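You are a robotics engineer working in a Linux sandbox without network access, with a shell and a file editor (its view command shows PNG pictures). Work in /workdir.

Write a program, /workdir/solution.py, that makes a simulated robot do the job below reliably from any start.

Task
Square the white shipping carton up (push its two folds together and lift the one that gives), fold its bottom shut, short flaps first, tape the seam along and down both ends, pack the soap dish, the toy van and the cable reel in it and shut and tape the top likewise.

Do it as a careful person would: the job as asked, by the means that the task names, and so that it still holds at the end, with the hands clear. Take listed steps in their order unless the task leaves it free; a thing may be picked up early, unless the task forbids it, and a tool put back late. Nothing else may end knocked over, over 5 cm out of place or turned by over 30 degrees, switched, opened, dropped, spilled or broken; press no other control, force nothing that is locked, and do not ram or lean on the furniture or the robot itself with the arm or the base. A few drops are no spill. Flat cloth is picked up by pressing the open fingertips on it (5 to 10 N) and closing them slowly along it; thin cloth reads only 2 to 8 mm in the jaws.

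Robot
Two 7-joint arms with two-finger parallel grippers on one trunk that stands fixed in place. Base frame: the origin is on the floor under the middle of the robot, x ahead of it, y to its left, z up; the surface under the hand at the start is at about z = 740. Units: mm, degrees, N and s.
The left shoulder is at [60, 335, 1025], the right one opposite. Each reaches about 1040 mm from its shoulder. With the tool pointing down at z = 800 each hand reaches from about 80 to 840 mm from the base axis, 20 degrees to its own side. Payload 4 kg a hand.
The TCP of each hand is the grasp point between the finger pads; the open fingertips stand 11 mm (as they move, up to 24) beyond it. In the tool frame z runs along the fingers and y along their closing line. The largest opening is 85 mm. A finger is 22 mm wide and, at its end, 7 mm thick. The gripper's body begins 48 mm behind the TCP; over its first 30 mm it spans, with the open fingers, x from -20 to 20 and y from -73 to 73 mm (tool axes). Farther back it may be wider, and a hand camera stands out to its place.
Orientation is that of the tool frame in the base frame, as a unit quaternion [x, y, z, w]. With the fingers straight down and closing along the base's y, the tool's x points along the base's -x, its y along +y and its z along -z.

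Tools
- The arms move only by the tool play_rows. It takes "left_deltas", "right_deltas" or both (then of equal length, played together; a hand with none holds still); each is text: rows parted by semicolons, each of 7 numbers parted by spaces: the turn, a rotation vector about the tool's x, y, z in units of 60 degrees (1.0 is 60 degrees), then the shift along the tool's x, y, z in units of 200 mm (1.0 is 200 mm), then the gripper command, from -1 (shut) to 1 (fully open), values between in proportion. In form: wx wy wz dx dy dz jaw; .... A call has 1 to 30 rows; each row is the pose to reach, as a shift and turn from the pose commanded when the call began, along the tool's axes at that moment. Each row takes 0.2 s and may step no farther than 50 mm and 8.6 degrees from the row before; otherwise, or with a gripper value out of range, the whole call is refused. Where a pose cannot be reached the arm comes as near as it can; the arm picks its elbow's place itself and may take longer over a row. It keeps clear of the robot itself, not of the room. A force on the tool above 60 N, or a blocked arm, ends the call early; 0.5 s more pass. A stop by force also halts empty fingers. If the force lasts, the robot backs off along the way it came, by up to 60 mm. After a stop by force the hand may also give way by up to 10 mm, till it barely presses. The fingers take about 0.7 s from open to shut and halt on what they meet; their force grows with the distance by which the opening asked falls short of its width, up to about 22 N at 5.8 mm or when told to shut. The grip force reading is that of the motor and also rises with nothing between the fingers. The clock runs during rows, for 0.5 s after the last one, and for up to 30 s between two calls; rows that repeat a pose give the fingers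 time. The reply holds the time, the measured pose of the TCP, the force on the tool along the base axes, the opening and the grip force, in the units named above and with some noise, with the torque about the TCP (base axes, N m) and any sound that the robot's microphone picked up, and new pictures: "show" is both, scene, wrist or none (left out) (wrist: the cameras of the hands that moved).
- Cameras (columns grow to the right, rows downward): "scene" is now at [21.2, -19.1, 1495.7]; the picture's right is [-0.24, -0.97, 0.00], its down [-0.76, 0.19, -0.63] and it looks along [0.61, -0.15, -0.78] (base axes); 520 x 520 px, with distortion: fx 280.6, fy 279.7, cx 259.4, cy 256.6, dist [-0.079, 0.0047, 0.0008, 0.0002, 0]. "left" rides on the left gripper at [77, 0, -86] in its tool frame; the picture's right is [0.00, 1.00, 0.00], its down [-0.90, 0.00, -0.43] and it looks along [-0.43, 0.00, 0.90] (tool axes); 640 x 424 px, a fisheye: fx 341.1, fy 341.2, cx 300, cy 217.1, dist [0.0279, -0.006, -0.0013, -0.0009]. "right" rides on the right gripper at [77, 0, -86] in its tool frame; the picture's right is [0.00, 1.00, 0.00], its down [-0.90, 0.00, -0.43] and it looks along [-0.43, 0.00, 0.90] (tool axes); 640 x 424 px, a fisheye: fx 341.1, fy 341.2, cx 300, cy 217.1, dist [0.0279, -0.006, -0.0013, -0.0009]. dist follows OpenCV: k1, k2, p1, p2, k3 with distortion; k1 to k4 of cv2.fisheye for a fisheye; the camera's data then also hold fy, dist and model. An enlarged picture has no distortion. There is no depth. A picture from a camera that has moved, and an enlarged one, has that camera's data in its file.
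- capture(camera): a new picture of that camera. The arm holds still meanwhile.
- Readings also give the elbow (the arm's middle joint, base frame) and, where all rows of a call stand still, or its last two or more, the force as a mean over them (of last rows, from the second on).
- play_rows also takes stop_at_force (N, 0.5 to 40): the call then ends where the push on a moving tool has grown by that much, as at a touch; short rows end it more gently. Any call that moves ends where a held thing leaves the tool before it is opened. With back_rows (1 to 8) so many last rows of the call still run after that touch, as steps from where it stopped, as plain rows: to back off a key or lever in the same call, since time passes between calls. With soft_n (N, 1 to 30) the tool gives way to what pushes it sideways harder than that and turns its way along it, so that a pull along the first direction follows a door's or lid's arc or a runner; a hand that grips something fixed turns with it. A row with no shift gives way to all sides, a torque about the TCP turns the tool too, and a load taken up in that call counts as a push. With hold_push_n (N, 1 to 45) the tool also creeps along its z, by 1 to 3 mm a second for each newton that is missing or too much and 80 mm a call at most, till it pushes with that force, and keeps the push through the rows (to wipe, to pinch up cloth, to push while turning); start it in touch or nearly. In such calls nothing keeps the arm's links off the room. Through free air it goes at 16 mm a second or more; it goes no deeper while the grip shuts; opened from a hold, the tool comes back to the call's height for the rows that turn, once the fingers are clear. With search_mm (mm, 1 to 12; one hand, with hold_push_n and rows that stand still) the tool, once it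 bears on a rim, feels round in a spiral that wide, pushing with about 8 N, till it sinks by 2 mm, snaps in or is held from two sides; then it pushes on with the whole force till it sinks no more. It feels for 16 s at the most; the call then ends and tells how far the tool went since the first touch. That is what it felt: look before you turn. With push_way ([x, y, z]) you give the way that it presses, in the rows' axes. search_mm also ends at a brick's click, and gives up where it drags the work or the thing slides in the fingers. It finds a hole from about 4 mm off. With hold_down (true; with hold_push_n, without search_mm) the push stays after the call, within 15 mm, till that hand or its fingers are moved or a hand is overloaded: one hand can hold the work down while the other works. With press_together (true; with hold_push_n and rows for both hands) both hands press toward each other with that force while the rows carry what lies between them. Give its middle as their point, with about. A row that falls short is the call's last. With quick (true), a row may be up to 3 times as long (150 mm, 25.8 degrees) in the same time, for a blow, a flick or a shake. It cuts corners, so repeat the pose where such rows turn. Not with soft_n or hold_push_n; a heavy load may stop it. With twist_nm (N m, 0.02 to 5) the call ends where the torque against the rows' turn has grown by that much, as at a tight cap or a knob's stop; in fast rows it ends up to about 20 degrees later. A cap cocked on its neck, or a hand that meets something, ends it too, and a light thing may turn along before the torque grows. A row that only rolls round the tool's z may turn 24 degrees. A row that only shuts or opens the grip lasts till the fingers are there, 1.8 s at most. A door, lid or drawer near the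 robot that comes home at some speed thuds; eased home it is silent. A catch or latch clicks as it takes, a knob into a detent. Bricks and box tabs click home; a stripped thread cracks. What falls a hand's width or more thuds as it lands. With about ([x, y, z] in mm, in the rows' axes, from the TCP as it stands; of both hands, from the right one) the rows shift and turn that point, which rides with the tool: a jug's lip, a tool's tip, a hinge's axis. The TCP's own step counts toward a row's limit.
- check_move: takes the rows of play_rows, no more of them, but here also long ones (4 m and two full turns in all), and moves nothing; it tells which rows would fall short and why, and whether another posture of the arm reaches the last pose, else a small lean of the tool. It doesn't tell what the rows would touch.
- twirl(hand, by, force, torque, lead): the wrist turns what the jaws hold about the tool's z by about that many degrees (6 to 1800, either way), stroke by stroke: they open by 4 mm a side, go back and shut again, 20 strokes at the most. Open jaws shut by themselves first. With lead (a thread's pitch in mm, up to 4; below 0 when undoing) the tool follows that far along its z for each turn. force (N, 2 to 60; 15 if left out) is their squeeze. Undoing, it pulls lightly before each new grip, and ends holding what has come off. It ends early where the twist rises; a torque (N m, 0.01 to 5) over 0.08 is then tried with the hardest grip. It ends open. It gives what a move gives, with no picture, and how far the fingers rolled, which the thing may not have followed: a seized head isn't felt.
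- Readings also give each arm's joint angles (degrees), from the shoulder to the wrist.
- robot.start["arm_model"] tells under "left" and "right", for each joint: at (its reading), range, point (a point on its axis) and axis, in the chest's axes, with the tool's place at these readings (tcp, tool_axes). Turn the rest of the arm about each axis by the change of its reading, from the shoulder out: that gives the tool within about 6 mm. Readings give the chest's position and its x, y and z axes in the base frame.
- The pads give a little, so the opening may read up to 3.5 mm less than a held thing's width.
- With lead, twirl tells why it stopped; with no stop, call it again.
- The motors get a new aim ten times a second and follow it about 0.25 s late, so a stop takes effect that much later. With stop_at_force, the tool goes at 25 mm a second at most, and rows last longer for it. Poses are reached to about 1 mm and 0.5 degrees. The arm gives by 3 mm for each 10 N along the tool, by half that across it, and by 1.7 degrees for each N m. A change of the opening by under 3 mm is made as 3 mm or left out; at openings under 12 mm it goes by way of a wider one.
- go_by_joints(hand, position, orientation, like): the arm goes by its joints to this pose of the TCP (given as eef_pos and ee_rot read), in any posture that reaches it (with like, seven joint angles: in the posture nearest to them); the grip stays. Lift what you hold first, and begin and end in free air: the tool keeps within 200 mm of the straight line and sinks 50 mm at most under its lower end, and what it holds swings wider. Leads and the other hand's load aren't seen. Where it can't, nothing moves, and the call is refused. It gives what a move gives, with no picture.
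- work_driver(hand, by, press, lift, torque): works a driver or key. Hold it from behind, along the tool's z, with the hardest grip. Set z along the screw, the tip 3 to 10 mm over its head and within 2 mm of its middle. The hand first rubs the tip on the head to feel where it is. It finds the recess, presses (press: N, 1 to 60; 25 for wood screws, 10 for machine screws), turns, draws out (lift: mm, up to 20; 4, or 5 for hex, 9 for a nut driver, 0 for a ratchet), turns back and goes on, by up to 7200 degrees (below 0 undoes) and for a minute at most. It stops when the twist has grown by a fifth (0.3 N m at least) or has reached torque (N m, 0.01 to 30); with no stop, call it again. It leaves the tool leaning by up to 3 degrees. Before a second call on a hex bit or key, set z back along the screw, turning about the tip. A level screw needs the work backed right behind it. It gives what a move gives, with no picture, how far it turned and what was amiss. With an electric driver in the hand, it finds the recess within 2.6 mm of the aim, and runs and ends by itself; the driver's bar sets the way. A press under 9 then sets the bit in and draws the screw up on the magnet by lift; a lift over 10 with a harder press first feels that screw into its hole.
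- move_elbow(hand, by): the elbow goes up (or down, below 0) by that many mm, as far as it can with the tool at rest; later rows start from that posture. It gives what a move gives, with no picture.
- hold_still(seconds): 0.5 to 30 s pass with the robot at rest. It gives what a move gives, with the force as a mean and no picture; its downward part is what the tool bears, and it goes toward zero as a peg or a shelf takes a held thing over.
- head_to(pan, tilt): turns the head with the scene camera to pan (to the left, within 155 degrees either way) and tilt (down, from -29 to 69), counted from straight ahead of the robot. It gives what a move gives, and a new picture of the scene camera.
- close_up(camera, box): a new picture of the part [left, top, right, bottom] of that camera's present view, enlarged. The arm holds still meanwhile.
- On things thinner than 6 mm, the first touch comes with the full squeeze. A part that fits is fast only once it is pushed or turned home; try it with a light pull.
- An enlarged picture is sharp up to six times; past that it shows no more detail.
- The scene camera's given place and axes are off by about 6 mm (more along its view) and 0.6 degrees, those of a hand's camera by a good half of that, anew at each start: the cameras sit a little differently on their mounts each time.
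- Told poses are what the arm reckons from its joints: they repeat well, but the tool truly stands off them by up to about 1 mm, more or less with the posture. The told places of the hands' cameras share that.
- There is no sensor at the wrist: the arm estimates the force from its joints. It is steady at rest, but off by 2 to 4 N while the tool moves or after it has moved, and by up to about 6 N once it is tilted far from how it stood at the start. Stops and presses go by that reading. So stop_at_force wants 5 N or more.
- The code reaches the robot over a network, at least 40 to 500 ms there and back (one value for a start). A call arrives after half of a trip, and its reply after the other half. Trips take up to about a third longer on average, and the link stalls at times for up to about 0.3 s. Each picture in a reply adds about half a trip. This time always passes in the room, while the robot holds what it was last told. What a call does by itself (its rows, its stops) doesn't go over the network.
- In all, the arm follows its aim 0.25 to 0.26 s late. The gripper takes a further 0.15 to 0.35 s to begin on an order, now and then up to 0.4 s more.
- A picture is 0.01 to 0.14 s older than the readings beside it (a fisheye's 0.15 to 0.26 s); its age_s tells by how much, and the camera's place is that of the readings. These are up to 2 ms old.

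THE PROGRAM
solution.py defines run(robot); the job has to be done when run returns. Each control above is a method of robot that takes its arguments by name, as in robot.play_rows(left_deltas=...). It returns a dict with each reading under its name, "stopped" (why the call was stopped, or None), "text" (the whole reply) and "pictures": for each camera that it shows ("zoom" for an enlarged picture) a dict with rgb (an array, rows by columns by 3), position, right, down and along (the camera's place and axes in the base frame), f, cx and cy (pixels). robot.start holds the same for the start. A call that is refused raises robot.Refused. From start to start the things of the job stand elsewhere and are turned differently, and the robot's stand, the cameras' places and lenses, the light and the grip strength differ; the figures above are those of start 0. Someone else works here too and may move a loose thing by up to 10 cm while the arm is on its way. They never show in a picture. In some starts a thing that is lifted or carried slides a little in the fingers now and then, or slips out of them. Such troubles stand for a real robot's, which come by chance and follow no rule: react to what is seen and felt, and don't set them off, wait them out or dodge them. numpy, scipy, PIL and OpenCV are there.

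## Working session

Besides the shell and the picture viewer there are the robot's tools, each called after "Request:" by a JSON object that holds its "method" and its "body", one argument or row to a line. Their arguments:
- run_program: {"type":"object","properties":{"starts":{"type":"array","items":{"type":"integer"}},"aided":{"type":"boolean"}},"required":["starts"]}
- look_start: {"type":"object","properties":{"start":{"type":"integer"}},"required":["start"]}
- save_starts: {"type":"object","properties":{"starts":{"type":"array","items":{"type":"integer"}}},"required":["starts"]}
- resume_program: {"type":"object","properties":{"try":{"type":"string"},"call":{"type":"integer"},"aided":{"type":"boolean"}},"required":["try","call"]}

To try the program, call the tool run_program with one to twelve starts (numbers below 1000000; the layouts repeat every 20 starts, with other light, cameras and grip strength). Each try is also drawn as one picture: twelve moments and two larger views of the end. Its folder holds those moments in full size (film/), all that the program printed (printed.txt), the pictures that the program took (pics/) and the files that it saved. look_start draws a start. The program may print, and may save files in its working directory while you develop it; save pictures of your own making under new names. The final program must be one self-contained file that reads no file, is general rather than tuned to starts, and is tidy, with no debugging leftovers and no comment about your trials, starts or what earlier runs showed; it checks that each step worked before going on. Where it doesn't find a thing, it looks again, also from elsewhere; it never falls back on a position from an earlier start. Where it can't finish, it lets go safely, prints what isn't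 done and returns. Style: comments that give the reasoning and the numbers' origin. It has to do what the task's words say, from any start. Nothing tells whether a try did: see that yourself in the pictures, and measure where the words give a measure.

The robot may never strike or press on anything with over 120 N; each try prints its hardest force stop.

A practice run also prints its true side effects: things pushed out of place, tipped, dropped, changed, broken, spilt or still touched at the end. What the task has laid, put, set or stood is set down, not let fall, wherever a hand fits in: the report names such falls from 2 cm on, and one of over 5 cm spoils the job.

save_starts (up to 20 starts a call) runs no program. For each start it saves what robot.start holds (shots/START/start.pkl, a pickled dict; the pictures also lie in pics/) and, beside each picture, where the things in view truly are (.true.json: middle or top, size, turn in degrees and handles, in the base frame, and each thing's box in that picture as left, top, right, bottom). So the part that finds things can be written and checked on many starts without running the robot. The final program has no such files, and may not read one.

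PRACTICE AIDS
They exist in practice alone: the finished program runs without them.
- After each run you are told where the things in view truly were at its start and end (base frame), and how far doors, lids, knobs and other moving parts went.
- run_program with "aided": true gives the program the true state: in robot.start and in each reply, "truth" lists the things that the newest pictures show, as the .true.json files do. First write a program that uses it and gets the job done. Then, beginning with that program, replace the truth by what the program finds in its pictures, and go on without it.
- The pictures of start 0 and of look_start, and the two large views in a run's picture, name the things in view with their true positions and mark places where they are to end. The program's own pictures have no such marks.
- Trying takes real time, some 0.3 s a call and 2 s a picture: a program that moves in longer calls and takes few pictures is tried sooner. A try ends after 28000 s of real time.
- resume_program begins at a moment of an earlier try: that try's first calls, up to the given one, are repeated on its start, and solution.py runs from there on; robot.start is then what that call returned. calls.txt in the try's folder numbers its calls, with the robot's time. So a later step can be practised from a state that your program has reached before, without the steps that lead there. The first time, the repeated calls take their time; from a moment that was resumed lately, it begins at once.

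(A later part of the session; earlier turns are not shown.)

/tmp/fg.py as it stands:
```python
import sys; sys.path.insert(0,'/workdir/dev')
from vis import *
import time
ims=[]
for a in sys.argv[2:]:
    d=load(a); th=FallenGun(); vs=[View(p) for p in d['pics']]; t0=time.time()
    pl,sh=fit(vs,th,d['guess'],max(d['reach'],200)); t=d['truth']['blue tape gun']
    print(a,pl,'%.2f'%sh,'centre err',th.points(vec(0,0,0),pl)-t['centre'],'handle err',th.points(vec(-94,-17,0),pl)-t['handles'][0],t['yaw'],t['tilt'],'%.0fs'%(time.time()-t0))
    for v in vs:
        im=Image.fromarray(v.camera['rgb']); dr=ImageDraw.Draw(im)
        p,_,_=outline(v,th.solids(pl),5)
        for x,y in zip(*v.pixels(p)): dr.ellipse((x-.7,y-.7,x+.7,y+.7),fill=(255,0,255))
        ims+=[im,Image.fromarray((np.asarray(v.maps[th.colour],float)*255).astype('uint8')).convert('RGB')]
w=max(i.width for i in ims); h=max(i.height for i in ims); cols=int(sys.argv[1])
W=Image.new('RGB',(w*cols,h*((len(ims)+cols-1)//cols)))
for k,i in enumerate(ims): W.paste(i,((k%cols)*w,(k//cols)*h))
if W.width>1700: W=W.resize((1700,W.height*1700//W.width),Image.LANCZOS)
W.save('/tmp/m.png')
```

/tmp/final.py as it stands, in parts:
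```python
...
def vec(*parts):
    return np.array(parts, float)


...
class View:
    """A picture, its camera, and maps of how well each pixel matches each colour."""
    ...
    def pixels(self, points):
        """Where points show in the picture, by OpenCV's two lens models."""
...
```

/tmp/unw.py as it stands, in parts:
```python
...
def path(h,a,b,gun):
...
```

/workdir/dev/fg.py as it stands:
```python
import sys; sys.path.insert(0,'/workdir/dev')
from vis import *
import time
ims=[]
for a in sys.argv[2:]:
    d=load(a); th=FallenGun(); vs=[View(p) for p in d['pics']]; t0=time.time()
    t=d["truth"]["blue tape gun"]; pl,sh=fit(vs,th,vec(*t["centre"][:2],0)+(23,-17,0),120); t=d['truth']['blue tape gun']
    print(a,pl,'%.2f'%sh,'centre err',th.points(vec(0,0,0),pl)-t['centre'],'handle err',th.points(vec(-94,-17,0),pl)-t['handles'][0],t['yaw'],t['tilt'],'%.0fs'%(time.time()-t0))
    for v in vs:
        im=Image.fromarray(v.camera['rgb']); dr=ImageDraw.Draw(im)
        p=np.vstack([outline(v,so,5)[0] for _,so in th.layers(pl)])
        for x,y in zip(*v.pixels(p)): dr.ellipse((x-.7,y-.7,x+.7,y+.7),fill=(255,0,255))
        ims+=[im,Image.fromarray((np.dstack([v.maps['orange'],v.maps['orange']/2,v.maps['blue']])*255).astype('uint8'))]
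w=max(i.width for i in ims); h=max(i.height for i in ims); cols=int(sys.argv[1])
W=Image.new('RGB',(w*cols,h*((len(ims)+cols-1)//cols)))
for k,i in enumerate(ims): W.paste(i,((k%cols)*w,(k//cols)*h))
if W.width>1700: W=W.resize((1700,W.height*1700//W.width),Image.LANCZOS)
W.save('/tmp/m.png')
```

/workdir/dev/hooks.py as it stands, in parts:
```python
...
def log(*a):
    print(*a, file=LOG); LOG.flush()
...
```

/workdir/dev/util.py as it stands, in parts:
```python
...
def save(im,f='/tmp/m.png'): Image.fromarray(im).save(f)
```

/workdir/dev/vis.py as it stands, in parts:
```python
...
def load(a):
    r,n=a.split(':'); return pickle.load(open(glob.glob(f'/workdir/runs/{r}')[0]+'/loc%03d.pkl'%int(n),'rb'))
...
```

```bash
cd /workdir; cp -r src /tmp/src_048; L=runs/048_start21/log.txt; n=$(grep -n "TROUBLE" $L | head -1 | cut -d: -f1); tail -n +$((n-6)) $L | grep -vE "JOINTS| roll \|" | sed 's/ M\[[^]]*\]//g; s/ | R .*//' | cut -c1-170 | head -64
```

```text
   TEXT 169 heard: thud / stopped in row 16 (left hand): the held thing left the tool; the commanded pose is now the measured one
!! TROUBLE 169 put_back:1212 travel:629 go:1650 go:569 stopped in row 16 (left hand): the held thing left the tool; the commanded pose is now the measured one
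169 t364 travel | L p[429 411 1170] e[0.0 0.0 0.0] F[-1.3 -0.8 -0.2] w0 q[-25 10 -16 73 3 98 -111]
170 t365 grip | L p[429 411 1170] e[0.1 0.0 0.0] F[-1.4 -0.4 -1.3] w0 q[-25 10 -16 73 3 98 -111]
172 t368 retreat | L p[430 411 1210] e[-0.1 0.1 -0.1] F[0.1 -0.6 -0.4] w0 q[-24 11 -15 64 3 106 -111]
173 t370 travel
174 t374 travel | L p[390 391 1150] e[0.4 0.3 -0.3] F[1.0 0.1 1.0] w0 q[-31 6 -24 82 3 95 1]
175 t375 travel | L p[390 391 1150] e[0.4 0.3 -0.2] F[0.9 0.1 1.0] w0 q[-31 6 -24 82 3 95 1]
  GUN {'centre': [364.0, 601.0, 789.0], 'yaw': -50.0, 'tilt': 90, 'handles': [[305.0, 673.0, 772.0]]}
  LOC 19 tape gun 1 guess [430 300 0] seen [387.9 558.3 306.9 24.3 -90.0] 0.75
179 t394 travel | L p[428 558 1120] e[-0.1 -0.1 0.4] F[-0.5 0.1 -0.7] w85 q[-46 18 -20 73 6 90 26]
  GUN {'centre': [364.0, 601.0, 789.0], 'yaw': -50.0, 'tilt': 90, 'handles': [[305.0, 673.0, 772.0]]}
  LOC 20 tape gun 1 guess [388 558 307 24 -90] seen [388.7 569.4 309.0 20.9 -90.0] 0.79
182 t401 travel | L p[443 614 955] e[-0.2 0.1 -0.3] F[0.9 -0.4 1.4] w0 q[-55 30 -28 87 15 66 74]
183 t410 topple | L p[353 540 865] e[-0.8 -0.6 -0.3] F[-0.2 1.7 -1.6] w0 q[-56 25 -27 117 17 42 70]
184 t414 travel | L p[389 390 1151] e[-0.2 -0.6 0.1] F[0.9 0.7 -0.4] w0 q[-21 5 -13 83 2 95 2]
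  GUN {'centre': [303.0, 562.0, 785.0], 'yaw': -60.0, 'tilt': 90, 'handles': [[258.0, 641.0, 756.0]]}
  LOC 21 tape gun 1 guess [430 300 0] seen [323.4 516.2 299.9 29.0 -90.0] 0.71
188 t433 travel | L p[364 516 1120] e[0.2 0.1 -0.3] F[-1.5 0.0 -0.5] w85 q[-34 6 -3 87 0 88 32]
  GUN {'centre': [303.0, 562.0, 785.0], 'yaw': -60.0, 'tilt': 90, 'handles': [[258.0, 641.0, 756.0]]}
  LOC 22 tape gun 1 guess [323 516 300 29 -90] seen [321.7 528.5 299.0 27.7 -90.0] 0.72
191 t442 travel | L p[260 495 955] e[-0.9 0.1 -0.1] F[0.1 -0.6 -0.3] w0 q[-38 0 2 125 0 55 -79]
192 t451 topple | L p[361 550 865] e[-0.1 -0.4 0.2] F[-0.6 -0.8 -0.6] w0 q[-36 23 0 116 0 41 -82]
193 t456 travel | L p[390 391 1150] e[0.4 0.1 -0.7] F[0.2 0.9 -0.5] w0 q[-23 5 -15 82 2 95 2]
  GUN {'centre': [382.0, 667.0, 767.0], 'yaw': 15.0, 'tilt': 175, 'handles': [[287.0, 659.0, 759.0]]}
  LOC 23 tape gun 1 guess [430 300 0] seen [406.0 630.7 340.6 40.9 -90.0] 0.70
197 t475 travel | L p[446 631 1120] e[0.0 -0.0 -0.2] F[-0.9 -0.1 -1.9] w85 q[-43 25 -10 61 4 94 35]
  GUN {'centre': [382.0, 668.0, 767.0], 'yaw': 15.0, 'tilt': 175, 'handles': [[287.0, 660.0, 759.0]]}
  LOC 24 tape gun 1 guess [406 631 341 41 -90] seen [421.7 666.4 14.5 0.0 180.0] 0.56
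200 t481 travel | L p[462 666 1120] e[0.1 -0.5 -0.4] F[-0.3 -1.7 -0.4] w85 q[-44 31 -9 52 5 98 37]
  GUN {'centre': [382.0, 668.0, 767.0], 'yaw': 15.0, 'tilt': 175, 'handles': [[287.0, 660.0, 759.0]]}
  LOC 25 tape gun 1 guess [422 666 14 0 180] seen [421.3 666.5 14.5 0.0 180.0] 0.58
203 t488 travel | L p[295 661 839] e[-0.6 0.0 -0.4] F[0.2 -0.7 -0.2] w55 q[-58 30 -5 111 4 40 37]
204 t492 take_handle | L p[296 661 769] e[-0.1 -0.3 0.3] F[0.7 -0.4 0.5] w55 q[-57 38 -3 114 4 28 36]
205 t494 grip | L p[295 661 769] e[-0.3 -0.3 0.1] F[0.7 -0.5 0.2] w22 q[-57 38 -3 114 4 28 36]
207 t510 lead | L p[392 369 771] e[-0.6 -0.6 1.7] F[-1.2 -1.6 6.1] w22 q[10 34 23 128 -34 23 -49]
208 t512 grip | L p[392 369 771] e[-0.6 -0.6 1.7] F[-0.8 -0.3 0.5] w56 q[10 34 23 128 -34 23 -49]
210 t515 retreat | L p[392 370 809] e[-0.6 -0.2 -0.2] F[-0.9 -0.3 0.7] w56 q[16 29 30 127 -28 31 -54]
211 t519 travel | L p[388 390 1151] e[-0.7 -0.4 0.4] F[-0.9 -2.4 -0.4] w56 q[23 4 36 84 -1 95 7]
212 t520 unwind | L p[388 390 1151] e[-0.6 -0.6 0.1] F[-0.9 -2.4 -0.4] w56 q[23 4 36 84 -1 95 7]
  GUN {'centre': [403.0, 452.0, 767.0], 'yaw': 89.0, 'tilt': 176, 'handles': [[383.0, 359.0, 761.0]]}
  LOC 26 tape gun 1 guess [430 300 0] seen [413.8 476.0 89.2 0.0 180.0] 0.50
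222 t549 travel | L p[454 477 1120] e[0.7 0.7 -0.5] F[-1.2 -0.1 -1.3] w85 q[-41 17 -29 75 8 90 13]
  GUN {'centre': [396.0, 450.0, 767.0], 'yaw': 88.0, 'tilt': 176, 'handles': [[375.0, 358.0, 761.0]]}
  LOC 27 tape gun 1 guess [414 476 89 0 180] seen [409.4 486.6 86.6 0.0 180.0] 0.52
225 t559 travel | L p[373 326 838] e[-0.0 0.8 0.4] F[0.0 -0.8 -0.4] w55 q[-28 26 -37 127 28 35 64]
226 t562 take_handle | L p[373 326 768] e[-0.5 0.4 0.1] F[0.2 -0.4 0.7] w55 q[-17 35 -23 131 40 21 53]
227 t564 grip | L p[373 326 768] e[-0.5 0.5 0.5] F[-1.2 -0.8 0.6] w22 q[-16 35 -23 131 40 21 53]
   TEXT 229 stopped in row 16 (left hand): the held thing left the tool; the commanded pose is now the measured one
!! TROUBLE 229 turn_over:1134 lead:1104 go:1650 go:569 stopped in row 16 (left hand): the held thing left the tool; the commanded pose is now the measured one
229 t580 lead | L p[393 349 1048] e[0.0 0.0 0.0] F[-1.5 -1.5 0.3] w0 q[-71 37 -46 100 -29 85 125]
230 t582 grip | L p[392 347 1048] e[-1.0 -1.3 0.2] F[-1.8 -2.2 0.6] w55 q[-71 37 -46 100 -29 84 125]
232 t585 retreat | L p[392 384 1067] e[-0.7 -0.3 0.2] F[-1.7 -2.7 0.2] w55 q[-73 37 -45 94 -27 91 124]
233 t587 retreat | L p[393 419 1086] e[-0.2 0.1 0.4] F[0.2 -2.9 0.0] w55 q[-74 39 -45 87 -26 98 122]
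234 t589 travel
235 t593 travel | L p[389 391 1151] e[-0.4 -0.2 0.3] F[0.5 -0.1 -0.7] w55 q[-37 6 -31 82 4 95 0]
236 t594 travel | L p[389 391 1151] e[-0.4 -0.1 0.2] F[0.5 0.0 -0.8] w55 q[-37 6 -31 82 4 95 0]
  GUN {'centre': [544.0, 335.0, 767.0], 'yaw': -81.0, 'tilt': 176, 'handles': [[546.0, 430.0, 761.0]]}
  LOC 28 tape gun 1 guess [430 300 0] seen [540.8 285.9 278.2 0.0 180.0] 0.56
240 t613 travel | L p[581 285 1120] e[-0.2 -1.2 -0.3] F[-1.2 -0.6 -0.5] w85 q[-10 33 -34 52 18 99 -16]
  GUN {'centre': [544.0, 335.0, 767.0], 'yaw': -81.0, 'tilt': 176, 'handles': [[546.0, 430.0, 761.0]]}
  LOC 29 tape gun 1 guess [541 286 278 0 180] seen [571.8 344.6 286.6 36.7 -90.0] 0.42
243 t619 travel | L p[611 344 1120] e[-0.6 -0.9 -0.5] F[-2.2 0.5 0.7] w85 q[-13 38 -32 43 20 103 -8]
  GUN {'centre': [544.0, 335.0, 767.0], 'yaw': -81.0, 'tilt': 176, 'handles': [[546.0, 430.0, 761.0]]}
```

```bash
cd /workdir; grep -E "LOC (2[89]|3[0-9]) " runs/048_start21/log.txt | cut -c1-120; python3 dev/fg.py 4 048_start21:23 048_start21:24 048_start21:28 048_start21:29 048_start21:30 048_start21:27 | cut -c1-170
```

```text
  LOC 28 tape gun 1 guess [430 300 0] seen [540.8 285.9 278.2 0.0 180.0] 0.56
  LOC 29 tape gun 1 guess [541 286 278 0 180] seen [571.8 344.6 286.6 36.7 -90.0] 0.42
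  LOC 30 tape gun 1 guess [572 345 287 37 -90] seen [574.9 345.8 290.7 39.3 -90.0] 0.39
  LOC 31 tape gun 1 guess [572 345 287 37 -90] seen [540.8 285.5 278.3 0.0 180.0] 0.57
  LOC 32 tape gun 1 guess [541 285 278 0 180] seen [572.5 339.9 286.3 35.3 -90.0] 0.41
  LOC 33 tape gun 1 guess [573 340 286 35 -90] seen [576.3 341.8 290.2 37.6 -90.0] 0.42
  LOC 34 tape gun 1 guess [430 300 0] seen [541.0 285.6 278.4 0.0 180.0] 0.56
  LOC 35 tape gun 1 guess [541 286 278 0 180] seen [571.8 344.4 286.6 36.6 -90.0] 0.42
  LOC 36 tape gun 1 guess [572 344 287 37 -90] seen [577.1 338.4 289.9 36.2 -90.0] 0.42
  LOC 37 tape gun 1 guess [430 300 0] seen [541.0 285.5 278.4 0.0 180.0] 0.55
  LOC 38 tape gun 1 guess [541 285 278 0 180] seen [571.6 344.6 286.6 36.9 -90.0] 0.42
  LOC 39 tape gun 1 guess [572 345 287 37 -90] seen [576.4 339.2 289.8 36.7 -90.0] 0.40
048_start21:23 [420.  653.6  17.    0.  180. ] 0.76 centre err [ -1.1 -15.5  -0.3] handle err [ -0.8 -18.6   1.9] 15.0 175 2s
048_start21:24 [421.7 666.3  14.5   0.  180. ] 0.56 centre err [ 0.6 -1.9 -0.3] handle err [ 0.5 -0.9  1.9] 15.0 175 3s
048_start21:28 [540.8 285.9 278.2   0.  180. ] 0.57 centre err [  0.8 -10.2  -0.3] handle err [ 2.3 -9.9 -0.1] -81.0 176 2s
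048_start21:29 [571.8 345.  286.7  37.  -90. ] 0.42 centre err [17.4 44.6 10.7] handle err [ -9.2  31.3 -26.2] -81.0 176 3s
048_start21:30 [577.3 336.1 289.7  36.  -90. ] 0.42 centre err [21.1 35.3 11.4] handle err [-10.   21.3 -24.1] -81.0 176 3s
048_start21:27 [409.6 486.7  86.5   0.  180. ] 0.54 centre err [ 1.8 -0.6 -0.3] handle err [ 0.1 -1.2 -0.1] 88.0 176 3s
```

View /tmp/m.png

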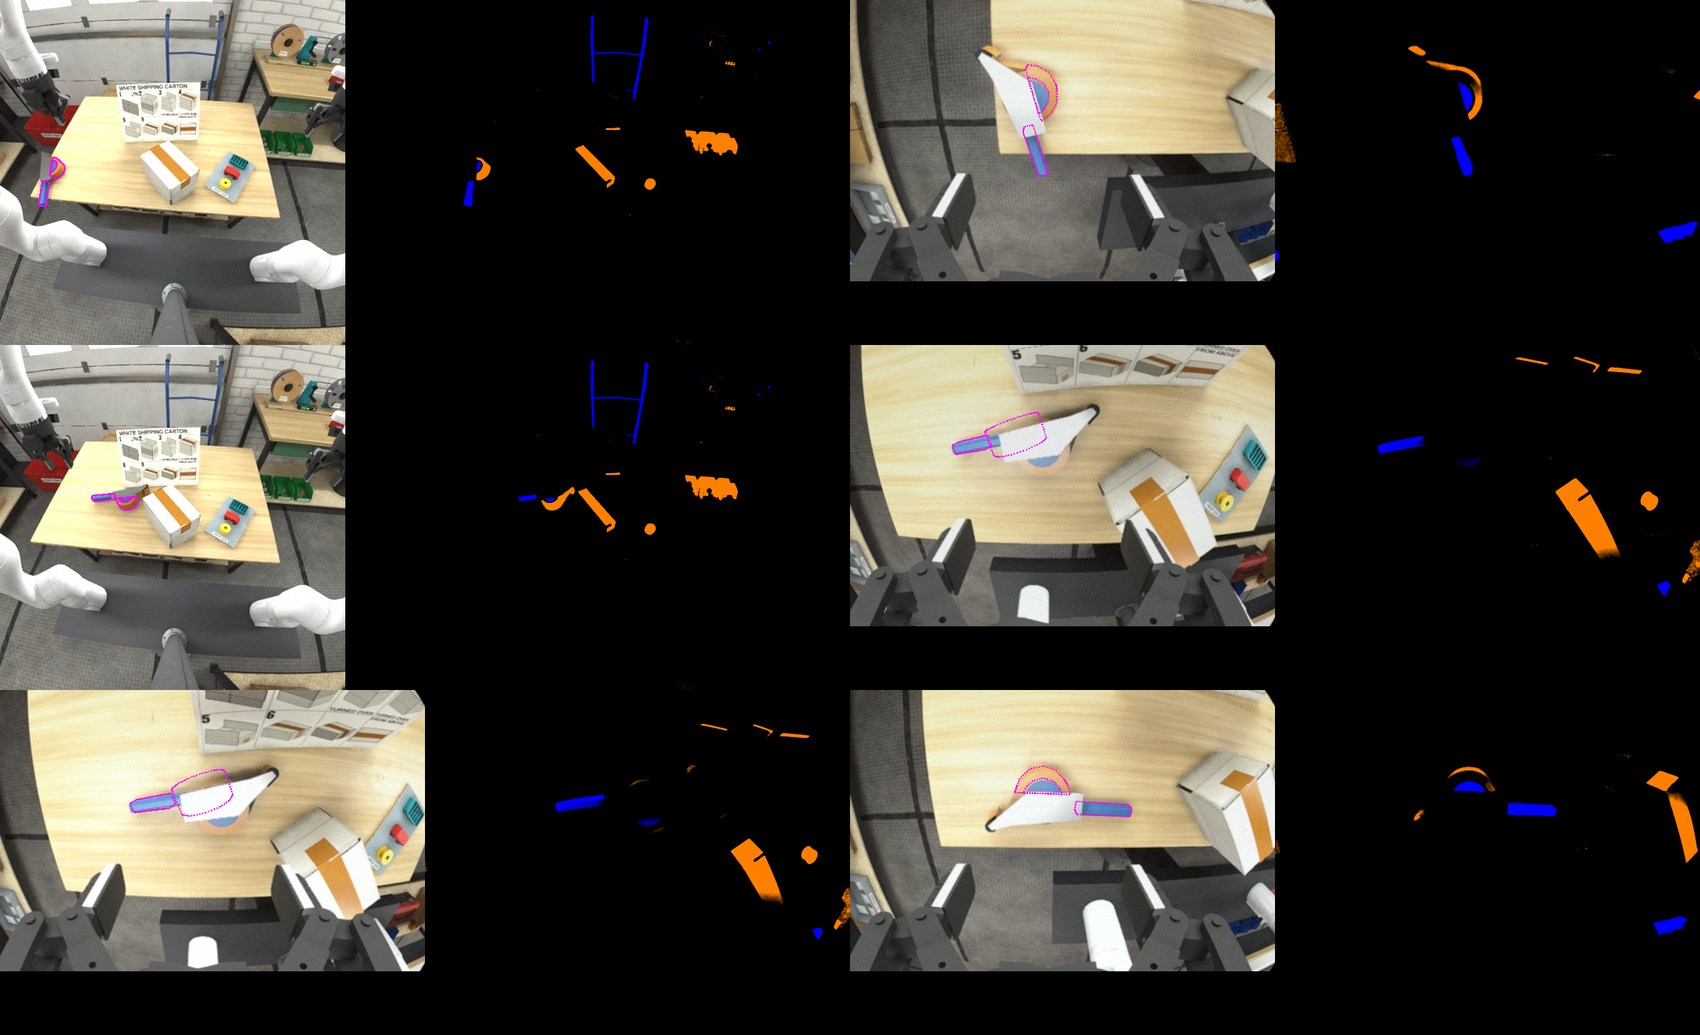

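```bash
cd /workdir; cat > /tmp/col.py <<'E'
import sys; sys.path.insert(0,'/workdir/dev')
from vis import *
def chans(p):
    rgb = cv2.GaussianBlur(np.asarray(p["rgb"], np.float32), (0, 0), 0.7)
    red, green, blue = np.log(rgb + 8).transpose(2, 0, 1)
    rg, gb, light = red - green, green - blue, rgb.max(axis=2)
    warmth = gb + rg / 2
    wood = light > 0.55 * np.percentile(light, 90)
    likely = wood & (gb > 0.1) & (gb < 0.65) & (rg > -0.05) & (rg < 0.35)
    wood = likely if likely.sum() > 500 else wood
    wood = wood & (abs(warmth - np.percentile(warmth[wood], 75)) < 0.08)
    return rgb, rg - np.median(rg[wood]), gb - np.median(gb[wood]), light/np.median(light[wood])
if __name__=='__main__':
  for a,pts in (('048_start21:29',[(292,175),(292,192),(290,140),(180,150),(200,250),(440,230)]),('048_start21:30',[(337,196),(337,212),(320,160),(230,170)])):
    rgb,rg,gb,l=chans(load(a)['pics'][0])
    for x,y in pts: print(a,x,y,rgb[y,x].round(),'%.2f %.2f %.2f'%(rg[y,x],gb[y,x],l[y,x]))
E
python3 /tmp/col.py; for s in 30 32; do grep -E "LOC.*reel|TROUBLE" runs/048_start$s/log.txt | cut -c1-130 | head -16; echo; done; grep -B3 "did not both" runs/048_start27/log.txt runs/048_start32/log.txt -h | sed 's/ M\[[^]]*\]//g; s/ q\[[^]]*\]//g' | cut -c1-170
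```

```text
048_start21:29 292 175 [136. 160. 191.] -0.24 -0.42 0.91
048_start21:29 292 192 [213. 177. 138.] 0.09 -0.02 1.02
048_start21:29 290 140 [228. 233. 232.] -0.11 -0.25 1.11
048_start21:29 180 150 [112. 156. 211.] -0.40 -0.54 1.01
048_start21:29 200 250 [226. 212. 166.] -0.03 -0.02 1.08
048_start21:29 440 230 [175. 118.  44.] 0.28 0.63 0.84
048_start21:30 337 196 [137. 163. 203.] -0.25 -0.45 0.87
048_start21:30 337 212 [226. 176. 126.] 0.16 0.08 0.97
048_start21:30 320 160 [250. 253. 252.] -0.09 -0.24 1.08
048_start21:30 230 170 [139. 183. 237.] -0.35 -0.49 1.01
  LOC 5 cable reel 1 guess [500 -250 0] seen [624.4 -372.3 1.7] 1.00 err [0.4 2.7 -68.3]
  LOC 30 cable reel 1 guess [624 -372 2] seen [625.0 -376.4 0.1] 1.00 err [1.0 -1.4 -69.9]
  LOC 33 cable reel 1 guess [625 -376 0] seen [625.5 -376.7 -1.8] 1.00 err [1.5 -1.7 -71.8]
  LOC 35 cable reel 1 guess [625 -377 -2] seen [624.6 -377.0 -3.2] 0.41 err [0.6 -2.0 -73.2]
  LOC 36 cable reel 1 guess [625 -377 -2] seen [623.5 -371.8 -0.1] 1.00 err [-0.5 3.2 -70.1]
  LOC 37 cable reel 1 guess [623 -372 -0] seen [624.3 -376.9 -1.8] 0.41 err [0.3 -1.9 -71.8]
  LOC 38 cable reel 1 guess [623 -372 -0] seen [623.5 -371.9 2.0] 1.00 err [-0.5 3.1 -68.0]
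  LOC 39 cable reel 1 guess [624 -372 2] seen [624.5 -376.9 0.4] 0.44 err [0.5 -1.9 -69.6]
  LOC 40 cable reel 1 guess [624 -372 2] seen [623.6 -371.8 4.0] 1.00 err [-0.4 3.2 -66.0]
  LOC 41 cable reel 1 guess [624 -372 4] seen [624.4 -376.8 2.0] 0.41 err [0.4 -1.8 -68.0]
  LOC 42 cable reel 1 guess [624 -372 4] seen [623.4 -371.8 5.4] 1.00 err [-0.6 3.2 -64.6]
  LOC 43 cable reel 1 guess [623 -372 5] seen [624.4 -376.9 3.5] 0.44 err [0.4 -1.9 -66.5]
  LOC 44 cable reel 1 guess [623 -372 5] seen [623.5 -371.7 7.0] 1.00 err [-0.5 3.3 -63.0]
!! TROUBLE 327 pack:1518 pick:1450 hover:1410 approach:694 the cable reel does not stay in one place
  LOC 46 cable reel 1 guess [625 -377 -2] seen [624.6 -376.9 -3.1] 0.44 err [0.6 -1.9 -73.1]
  LOC 47 cable reel 1 guess [625 -377 -2] seen [623.6 -371.9 0.2] 1.00 err [-0.4 3.1 -69.8]

  LOC 5 cable reel 1 guess [500 -250 0] seen [420.0 -266.6 -1.6] 1.00 err [10.0 -12.6 6.4]
!! TROUBLE 82 run:1708 attempt:1604 shut_long_flaps:983 fold_long_flaps:977 the long flaps did not both lie flat
!! TROUBLE 103 run:1708 attempt:1604 shut_long_flaps:983 fold_long_flaps:977 the long flaps did not both lie flat
  LOC 35 cable reel 1 guess [420 -267 -2] seen [409.4 -256.1 -0.8] 1.00 err [-0.6 -2.1 7.2]
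  LOC 38 cable reel 1 guess [409 -256 -1] seen [409.4 -255.2 2.0] 1.00 err [-0.6 -1.2 10.0]
  LOC 40 cable reel 1 guess [409 -255 2] seen [407.9 -255.9 0.2] 1.00 err [-2.1 -1.9 8.2]
!! TROUBLE 349 <module>:74 run:1708 attempt:1604 pack:1521 the cable reel is not in the carton
  LOC 44 cable reel 1 guess [408 -256 0] seen [452.8 168.9 -0.9] 0.66 err [8.8 -4.1 -24.9]
  LOC 45 cable reel 1 guess [453 169 -1] seen [452.8 68.9 -0.9] 0.00 err [8.8 -104.1 -24.9]
  LOC 46 cable reel 1 guess [453 169 -1] seen [452.7 168.7 -0.8] 0.66 err [8.7 -4.3 -24.8]
  LOC 47 cable reel 1 guess [453 169 -1] seen [472.7 198.7 -0.8] 0.00 err [28.7 25.7 -24.8]
  LOC 48 cable reel 1 guess [453 169 -1] seen [452.2 168.9 -2.8] 0.66 err [8.2 -4.1 -26.8]
  LOC 49 cable reel 1 guess [452 169 -3] seen [332.2 48.9 -2.8] 0.00 err [-111.8 -124.1 -26.8]
  LOC 50 cable reel 1 guess [452 169 -3] seen [452.3 168.8 -2.4] 0.66 err [8.3 -4.2 -26.4]
  LOC 51 cable reel 1 guess [452 169 -2] seen [442.3 218.8 -2.4] 0.00 err [-1.7 45.8 -26.4]
  LOC 52 cable reel 1 guess [452 169 -2] seen [452.7 169.1 -2.9] 0.66 err [8.7 -3.9 -26.9]

323 t670 fold_long_flaps | L p[368 108 914] e[-1.1 1.7 -0.5] F[-2.0 2.6 0.0] w0 | R p[451 16 918] e[0.4 1.5 3.8] F[0.8 -2.5 2.4] w0
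324 t673 fold_long_flaps | L p[388 85 869] e[0.5 0.2 -0.4] F[0.3 -1.0 -0.6] w0 | R p[432 36 870] e[-0.1 0.5 1.2] F[-2.0 0.5 -0.2] w0
326 t687 fold_long_flaps | L p[351 126 936] e[0.2 0.3 -0.3] F[-0.1 -1.2 -1.0] w0 | R p[470 -4 937] e[0.7 1.6 1.9] F[-0.1 0.4 0.6] w0
!! TROUBLE 326 run:1708 attempt:1604 shut_long_flaps:983 fold_long_flaps:977 the long flaps did not both lie flat
--
354 t734 fold_long_flaps | L p[368 106 915] e[-1.0 0.5 0.0] F[-1.9 1.4 -1.4] w0 | R p[451 14 914] e[0.6 -0.5 0.6] F[0.3 -1.1 1.0] w0
355 t736 fold_long_flaps | L p[391 82 878] e[3.5 -2.5 7.9] F[0.4 0.3 14.3] w0 | R p[433 35 871] e[1.0 -0.5 1.7] F[-0.9 -1.4 5.5] w0
357 t750 fold_long_flaps | L p[351 126 936] e[0.2 -0.4 0.3] F[1.0 1.1 -0.5] w0 | R p[469 -6 935] e[0.3 -0.5 -0.3] F[-1.4 -0.5 -0.1] w0
!! TROUBLE 357 run:1708 attempt:1604 shut_long_flaps:983 fold_long_flaps:977 the long flaps did not both lie flat
--
79 t169 fold_long_flaps | L p[367 116 982] e[-1.1 1.3 -0.5] F[-4.9 3.2 0.2] w0 | R p[454 23 983] e[2.6 -2.6 1.1] F[5.1 -5.1 -1.2] w0
80 t172 fold_long_flaps | L p[389 93 939] e[1.2 -0.9 1.6] F[-1.0 -0.7 5.2] w0 | R p[433 47 946] e[0.4 0.8 9.5] F[0.7 -2.7 12.4] w0
82 t185 fold_long_flaps | L p[350 135 1004] e[0.5 -0.1 -0.4] F[-1.3 -0.9 -0.9] w0 | R p[470 6 1004] e[0.1 0.1 0.7] F[0.1 -0.6 -1.9] w0
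!! TROUBLE 82 run:1708 attempt:1604 shut_long_flaps:983 fold_long_flaps:977 the long flaps did not both lie flat
--
100 t212 fold_long_flaps | L p[364 125 982] e[0.3 0.2 -0.8] F[-0.6 0.0 0.6] w0 | R p[450 37 982] e[0.3 0.1 0.1] F[0.7 -0.4 -1.0] w0
101 t214 fold_long_flaps | L p[385 104 939] e[0.7 -0.4 1.2] F[-2.2 -0.5 6.6] w0 | R p[431 56 941] e[0.3 -0.1 3.9] F[0.5 -2.2 6.1] w0
103 t227 fold_long_flaps | L p[345 144 1004] e[-0.2 0.1 0.3] F[-1.1 -0.3 -0.8] w0 | R p[468 17 1004] e[-0.3 -0.5 0.2] F[0.9 -1.4 -2.4] w0
!! TROUBLE 103 run:1708 attempt:1604 shut_long_flaps:983 fold_long_flaps:977 the long flaps did not both lie flat
```

```bash
cd /workdir; python3 dev/vis.py 048_start30:35 048_start32:44 048_start32:45 | cut -c1-150; n=$(grep -n "TROUBLE 349" runs/048_start32/log.txt | cut -d: -f1); tail -n +$((n-14)) runs/048_start32/log.txt | grep -v JOINTS | sed 's/ M\[[^]]*\]//g; s/ q\[[^]]*\]//g' | cut -c1-170 | head -24;  grep -n -A40 "TROUBLE 3[89][0-9]" runs/048_start32/log.txt | grep -E "LOC|TROUB|done" | cut -c1-150 | head
```

```text
048_start30:35 ('cable reel',) [ 624.6 -377.    -3.2] 0.41 [ 624. -375.   70.]
048_start32:44 ('cable reel',) [452.8 168.9  -0.9] 0.66 [444. 173.  24.]
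048_start32:45 ('cable reel',) [452.8  68.9  -0.9] 0.00 [444. 173.  24.]
  LOC 40 cable reel 1 guess [409 -255 2] seen [407.9 -255.9 0.2] 1.00 err [-2.1 -1.9 8.2]
331 t647 travel | R p[409 -256 916] e[0.7 -0.4 -0.2] F[0.0 -1.1 -1.9] w70
332 t648 pick | R p[408 -257 821] e[-0.3 -0.8 -0.6] F[-0.2 -1.5 -0.8] w70
333 t651 pick | R p[408 -256 776] e[-0.1 -0.6 -0.2] F[-0.5 -1.0 -1.3] w70
334 t653 grip | R p[408 -256 776] e[-0.1 -0.6 -0.1] F[-0.5 -1.4 -1.1] w48
336 t655 pick | R p[408 -256 826] e[0.3 -0.1 0.1] F[0.0 -1.8 -1.2] w48
337 t659 travel | L p[455 316 1023] e[0.0 0.2 -0.4] F[-2.8 1.0 0.4] w85 | R p[444 170 964] e[-0.6 -0.6 -0.1] F[-0.8 -1.0 -1.3] w48
  LOC 41 Box 53.5 0 -40 2 guess [455 105 90] seen [454.2 98.0 90.3] 0.65 err [-1.8 -6.7 0.3]
341 t663 set_down | R p[444 171 828] e[-0.7 -0.3 -0.8] F[-0.9 -0.2 -1.4] w48
   TEXT 342 stopped in row 2 (right hand): the force on the tool changed by as much as was asked; the commanded pose now lies on the row's line, as far along as the tool 
342 t666 lower | R p[445 170 774] e[0.0 0.0 0.0] F[-0.5 -2.5 -0.5] w48
343 t667 grip | R p[445 170 774] e[0.0 0.0 0.0] F[-0.5 -2.1 -1.3] w58
345 t670 let_go | R p[444 170 805] e[-0.5 -0.1 0.7] F[-0.3 -2.0 -3.3] w58
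346 t672 set_down | R p[444 171 964] e[-0.5 -0.3 0.2] F[0.2 -1.3 -1.5] w58
!! TROUBLE 349 <module>:74 run:1708 attempt:1604 pack:1521 the cable reel is not in the carton
350 t675 retreat | L p[455 327 1062] e[-0.0 0.7 0.2] F[-0.8 0.1 -0.1] w85 | R p[449 162 1003] e[-0.2 -0.1 0.1] F[0.2 -0.8 -1.2] w58
351 t678 travel | R p[389 -391 1152] e[-0.4 0.0 0.7] F[0.1 -0.6 -1.8] w58
352 t682 travel | L p[389 391 1151] e[0.1 0.4 -0.2] F[0.7 -1.9 -0.3] w85
353 t685 travel | L p[454 251 968] e[-0.6 -0.3 0.3] F[-2.0 -0.3 -0.3] w0 | R p[455 -41 968] e[0.2 0.2 -0.1] F[-0.6 -1.1 -2.0] w0
  LOC 42 Box 53.5 0 -40 2 guess [455 105 90] seen [454.7 103.0 90.6] 0.61 err [-1.3 -1.7 0.6]
357 t692 travel | L p[455 316 1024] e[0.0 0.2 0.3] F[-1.2 -0.8 -0.3] w85 | R p[444 171 964] e[-0.5 -0.4 -0.5] F[0.3 -1.0 -1.0] w85
  LOC 43 Box 53.5 0 -40 2 guess [455 105 90] seen [454.3 98.6 91.0] 0.71 err [-1.7 -6.2 1.0]
361 t698 travel | L p[389 391 1151] e[0.3 -0.3 0.3] F[-1.1 -1.3 0.6] w85 | R p[388 -391 1151] e[-0.8 -0.1 0.4] F[-0.4 0.2 -0.9] w85
  LOC 44 cable reel 1 guess [408 -256 0] seen [452.8 168.9 -0.9] 0.66 err [8.8 -4.1 -24.9]
```

View /tmp/m.png

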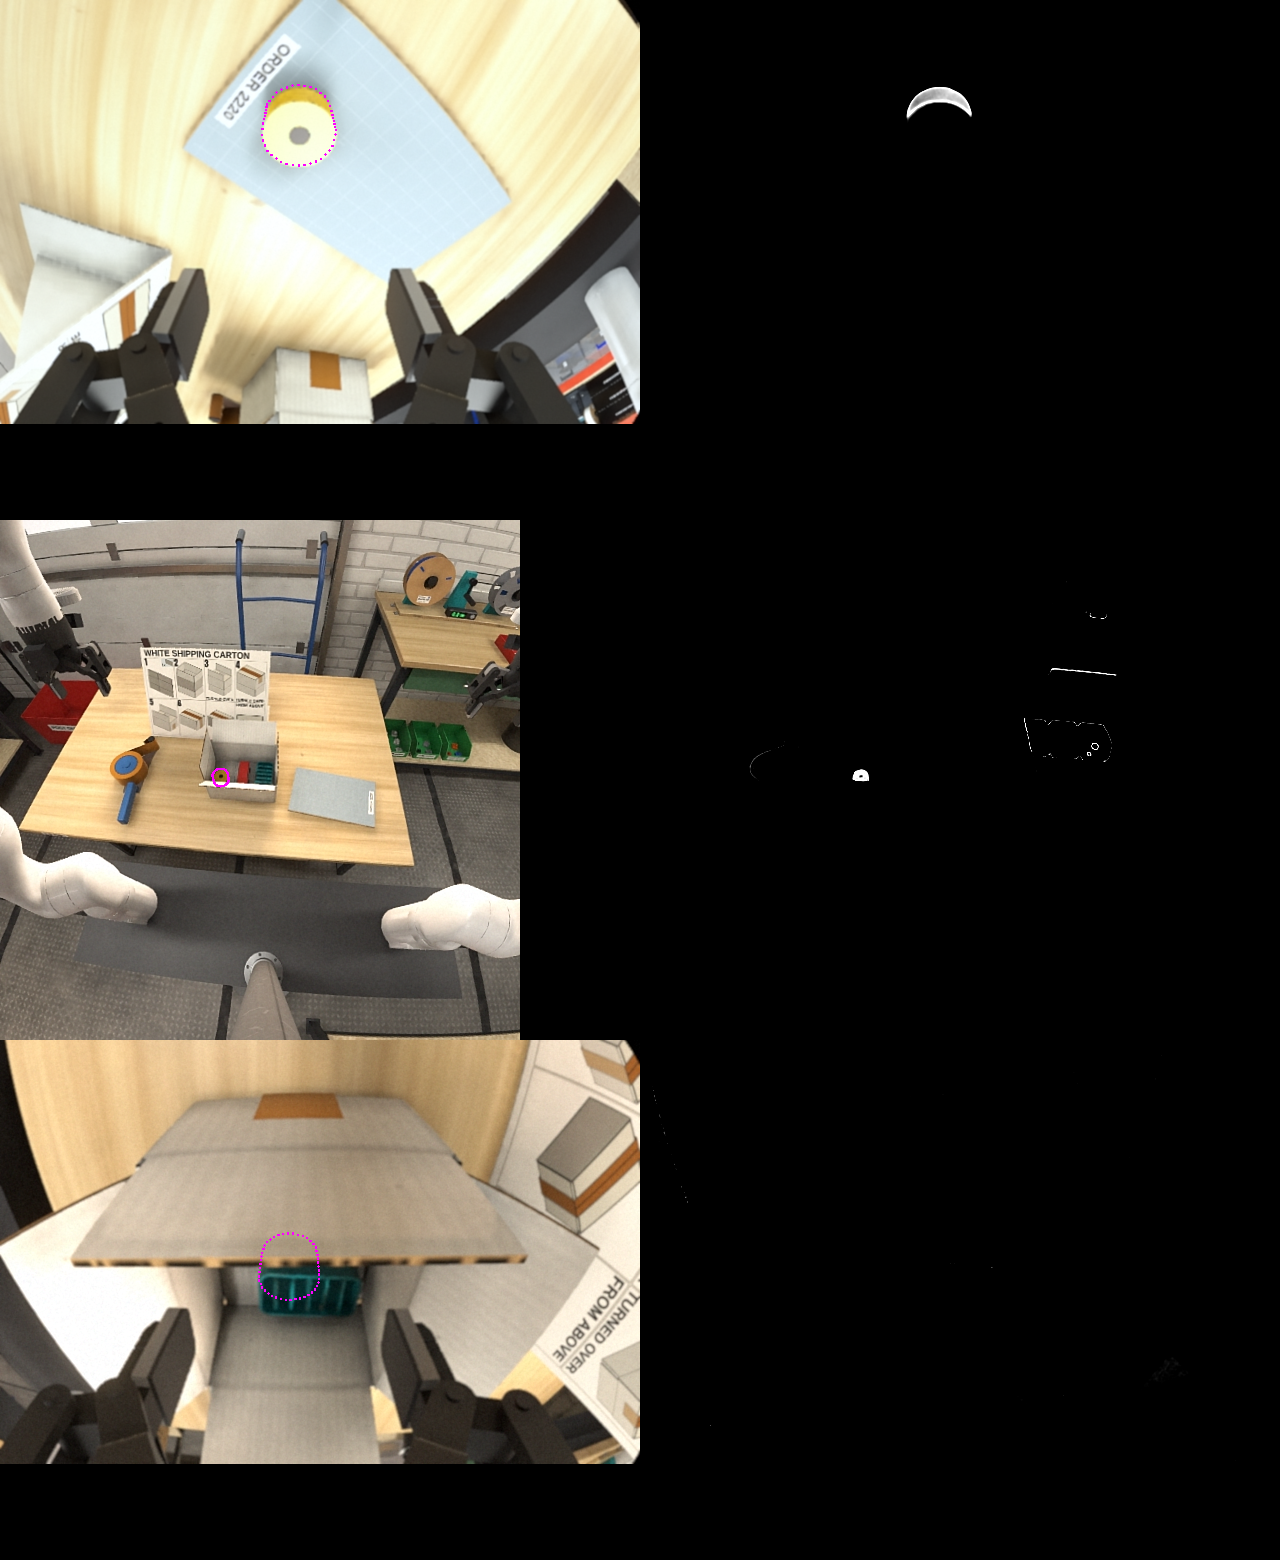

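```bash
cd /workdir; cat > /tmp/ins.py <<'E'
import sys; sys.path.insert(0,'/workdir/dev'); sys.path.insert(0,'/tmp')
from vis import *
from col import chans
ims=[]
for a in ('048_start32:43',):
    d=load(a)
    for p in d['pics']:
        v=View(p); ims+=[Image.fromarray(p['rgb']),Image.fromarray((v.maps['yellow']*255).astype('uint8')).convert('RGB')]
        c,r=v.pixels(vec(444,173,775)); rgb,rg,gb,l=chans(p)
        for dx in (-14,14): y,x=int(r),int(c)+dx; print(rgb[y,x].round(),'%.2f %.2f %.2f'%(rg[y,x],gb[y,x],l[y,x]))
W=Image.new('RGB',(1280,848))
for k,i in enumerate(ims): W.paste(i,((k%2)*640,(k//2)*424))
W.resize((960,636)).save('/tmp/m.png')
rgb,rg,gb,l=chans(load('048_start30:35')['pics'][0])
for x,y in ((280,135),(300,155),(300,95),(380,160),(150,80),(300,240)): print(x,y,rgb[y,x].round(),'%.2f %.2f %.2f'%(rg[y,x],gb[y,x],l[y,x]))
E
python3 /tmp/ins.py
```

```text
[154. 149. 133.] -0.08 -0.18 0.86
[152. 146. 128.] -0.07 -0.17 0.85
[194. 153.  70.] 0.19 0.46 0.77
[199. 161.  86.] 0.17 0.32 0.78
280 135 [251. 255. 213.] -0.05 -0.04 1.03
300 155 [252. 254. 226.] -0.05 -0.10 1.03
300 95 [227. 191.  63.] 0.12 0.82 0.92
380 160 [211. 233. 242.] -0.13 -0.25 0.98
150 80 [246. 243. 198.] -0.03 -0.01 1.00
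300 240 [253. 255. 251.] -0.05 -0.20 1.04
```

View /tmp/m.png

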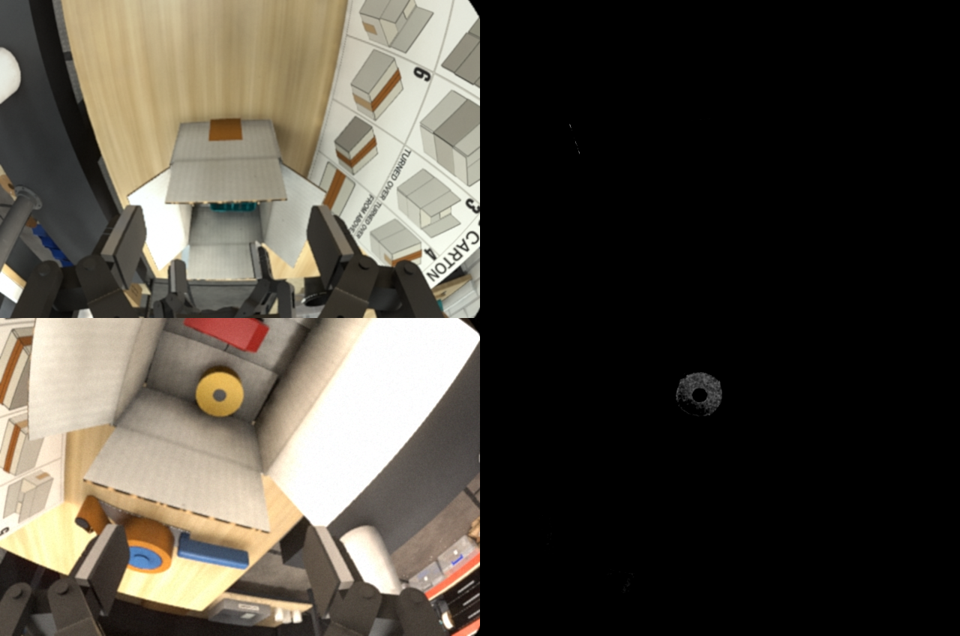

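```bash
cd /workdir; ls runs/048_start32/pics | head -5; cat > /tmp/ref.py <<'E'
import sys; sys.path.insert(0,'/workdir/dev')
from vis import *
from multiprocessing import Pool
def ref(rgb):
    rgb = cv2.GaussianBlur(np.asarray(rgb, np.float32), (0, 0), 0.7)
    red, green, blue = np.log(rgb + 8).transpose(2, 0, 1)
    rg, gb, light = red - green, green - blue, rgb.max(axis=2)
    warmth = gb + rg / 2
    wood = light > 0.55 * np.percentile(light, 90)
    likely = wood & (gb > 0.1) & (gb < 0.65) & (rg > -0.05) & (rg < 0.35)
    wood = likely if likely.sum() > 500 else wood
    wood = wood & (abs(warmth - np.percentile(warmth[wood], 75)) < 0.08)
    return np.median(rg[wood]), np.median(gb[wood]), np.median(light[wood])
def one(r):
    cams={}
    for f in sorted(glob.glob(r+'/loc*.pkl'))[:70]:
        d=pickle.load(open(f,'rb'))
        for p in d['pics']: cams.setdefault(round(p['f'],2),[]).append((int(f[-7:-4]),*ref(p['rgb'])))
    o=r[-11:]
    for k,v in cams.items():
        v=np.array(v); m=np.median(v,0); w=v[:,2]+v[:,1]/2; dw=w-np.median(w)
        o+=' | %.2f %.2f dw[%.2f %.2f] L[%.0f %.0f] %s'%(m[1],m[2],dw.min(),dw.max(),v[:,3].min(),v[:,3].max(),v[abs(dw)>0.1,0].astype(int).tolist())
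    return o
print('\n'.join(Pool(6).map(one,sorted(glob.glob('/workdir/runs/048*')))))
E
nproc; python3 /tmp/ref.py
```

```text
000_left.json
000_left.png
000_right.json
000_right.png
000_scene.json
2
048_start21 | 0.11 0.29 dw[-0.00 0.00] L[241 245] [] | 0.09 0.25 dw[-0.01 0.08] L[195 240] []
048_start22 | 0.12 0.28 dw[-0.00 0.00] L[217 218] [] | 0.12 0.27 dw[-0.05 0.05] L[185 251] []
048_start23 | 0.19 0.34 dw[-0.00 0.00] L[226 231] [] | 0.14 0.30 dw[-0.03 0.04] L[183 244] []
048_start24 | 0.11 0.27 dw[-0.00 0.00] L[192 201] [] | 0.06 0.24 dw[-0.05 0.08] L[185 250] []
048_start25 | 0.11 0.26 dw[-0.01 0.00] L[185 193] [] | 0.10 0.26 dw[-0.05 0.06] L[167 251] []
048_start27 | 0.14 0.30 dw[-0.00 0.00] L[207 209] [] | 0.10 0.27 dw[-0.03 0.04] L[163 231] []
048_start29 | 0.18 0.32 dw[-0.00 0.00] L[183 186] [] | 0.16 0.29 dw[-0.03 0.02] L[198 241] []
048_start30 | 0.12 0.30 dw[-0.00 0.00] L[215 218] [] | 0.09 0.26 dw[-0.07 0.09] L[199 255] []
048_start31 | 0.15 0.36 dw[-0.00 0.00] L[180 182] [] | 0.14 0.33 dw[-0.03 0.04] L[178 246] []
048_start32 | 0.18 0.34 dw[-0.00 0.00] L[235 243] [] | 0.11 0.30 dw[-0.08 0.08] L[166 254] []
048_start34 | 0.13 0.35 dw[-0.00 0.00] L[192 194] [] | 0.14 0.35 dw[-0.14 0.05] L[161 253] [10]
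048_start35 | 0.06 0.22 dw[-0.00 0.01] L[236 241] [] | 0.07 0.24 dw[-0.05 0.05] L[145 247] []
```

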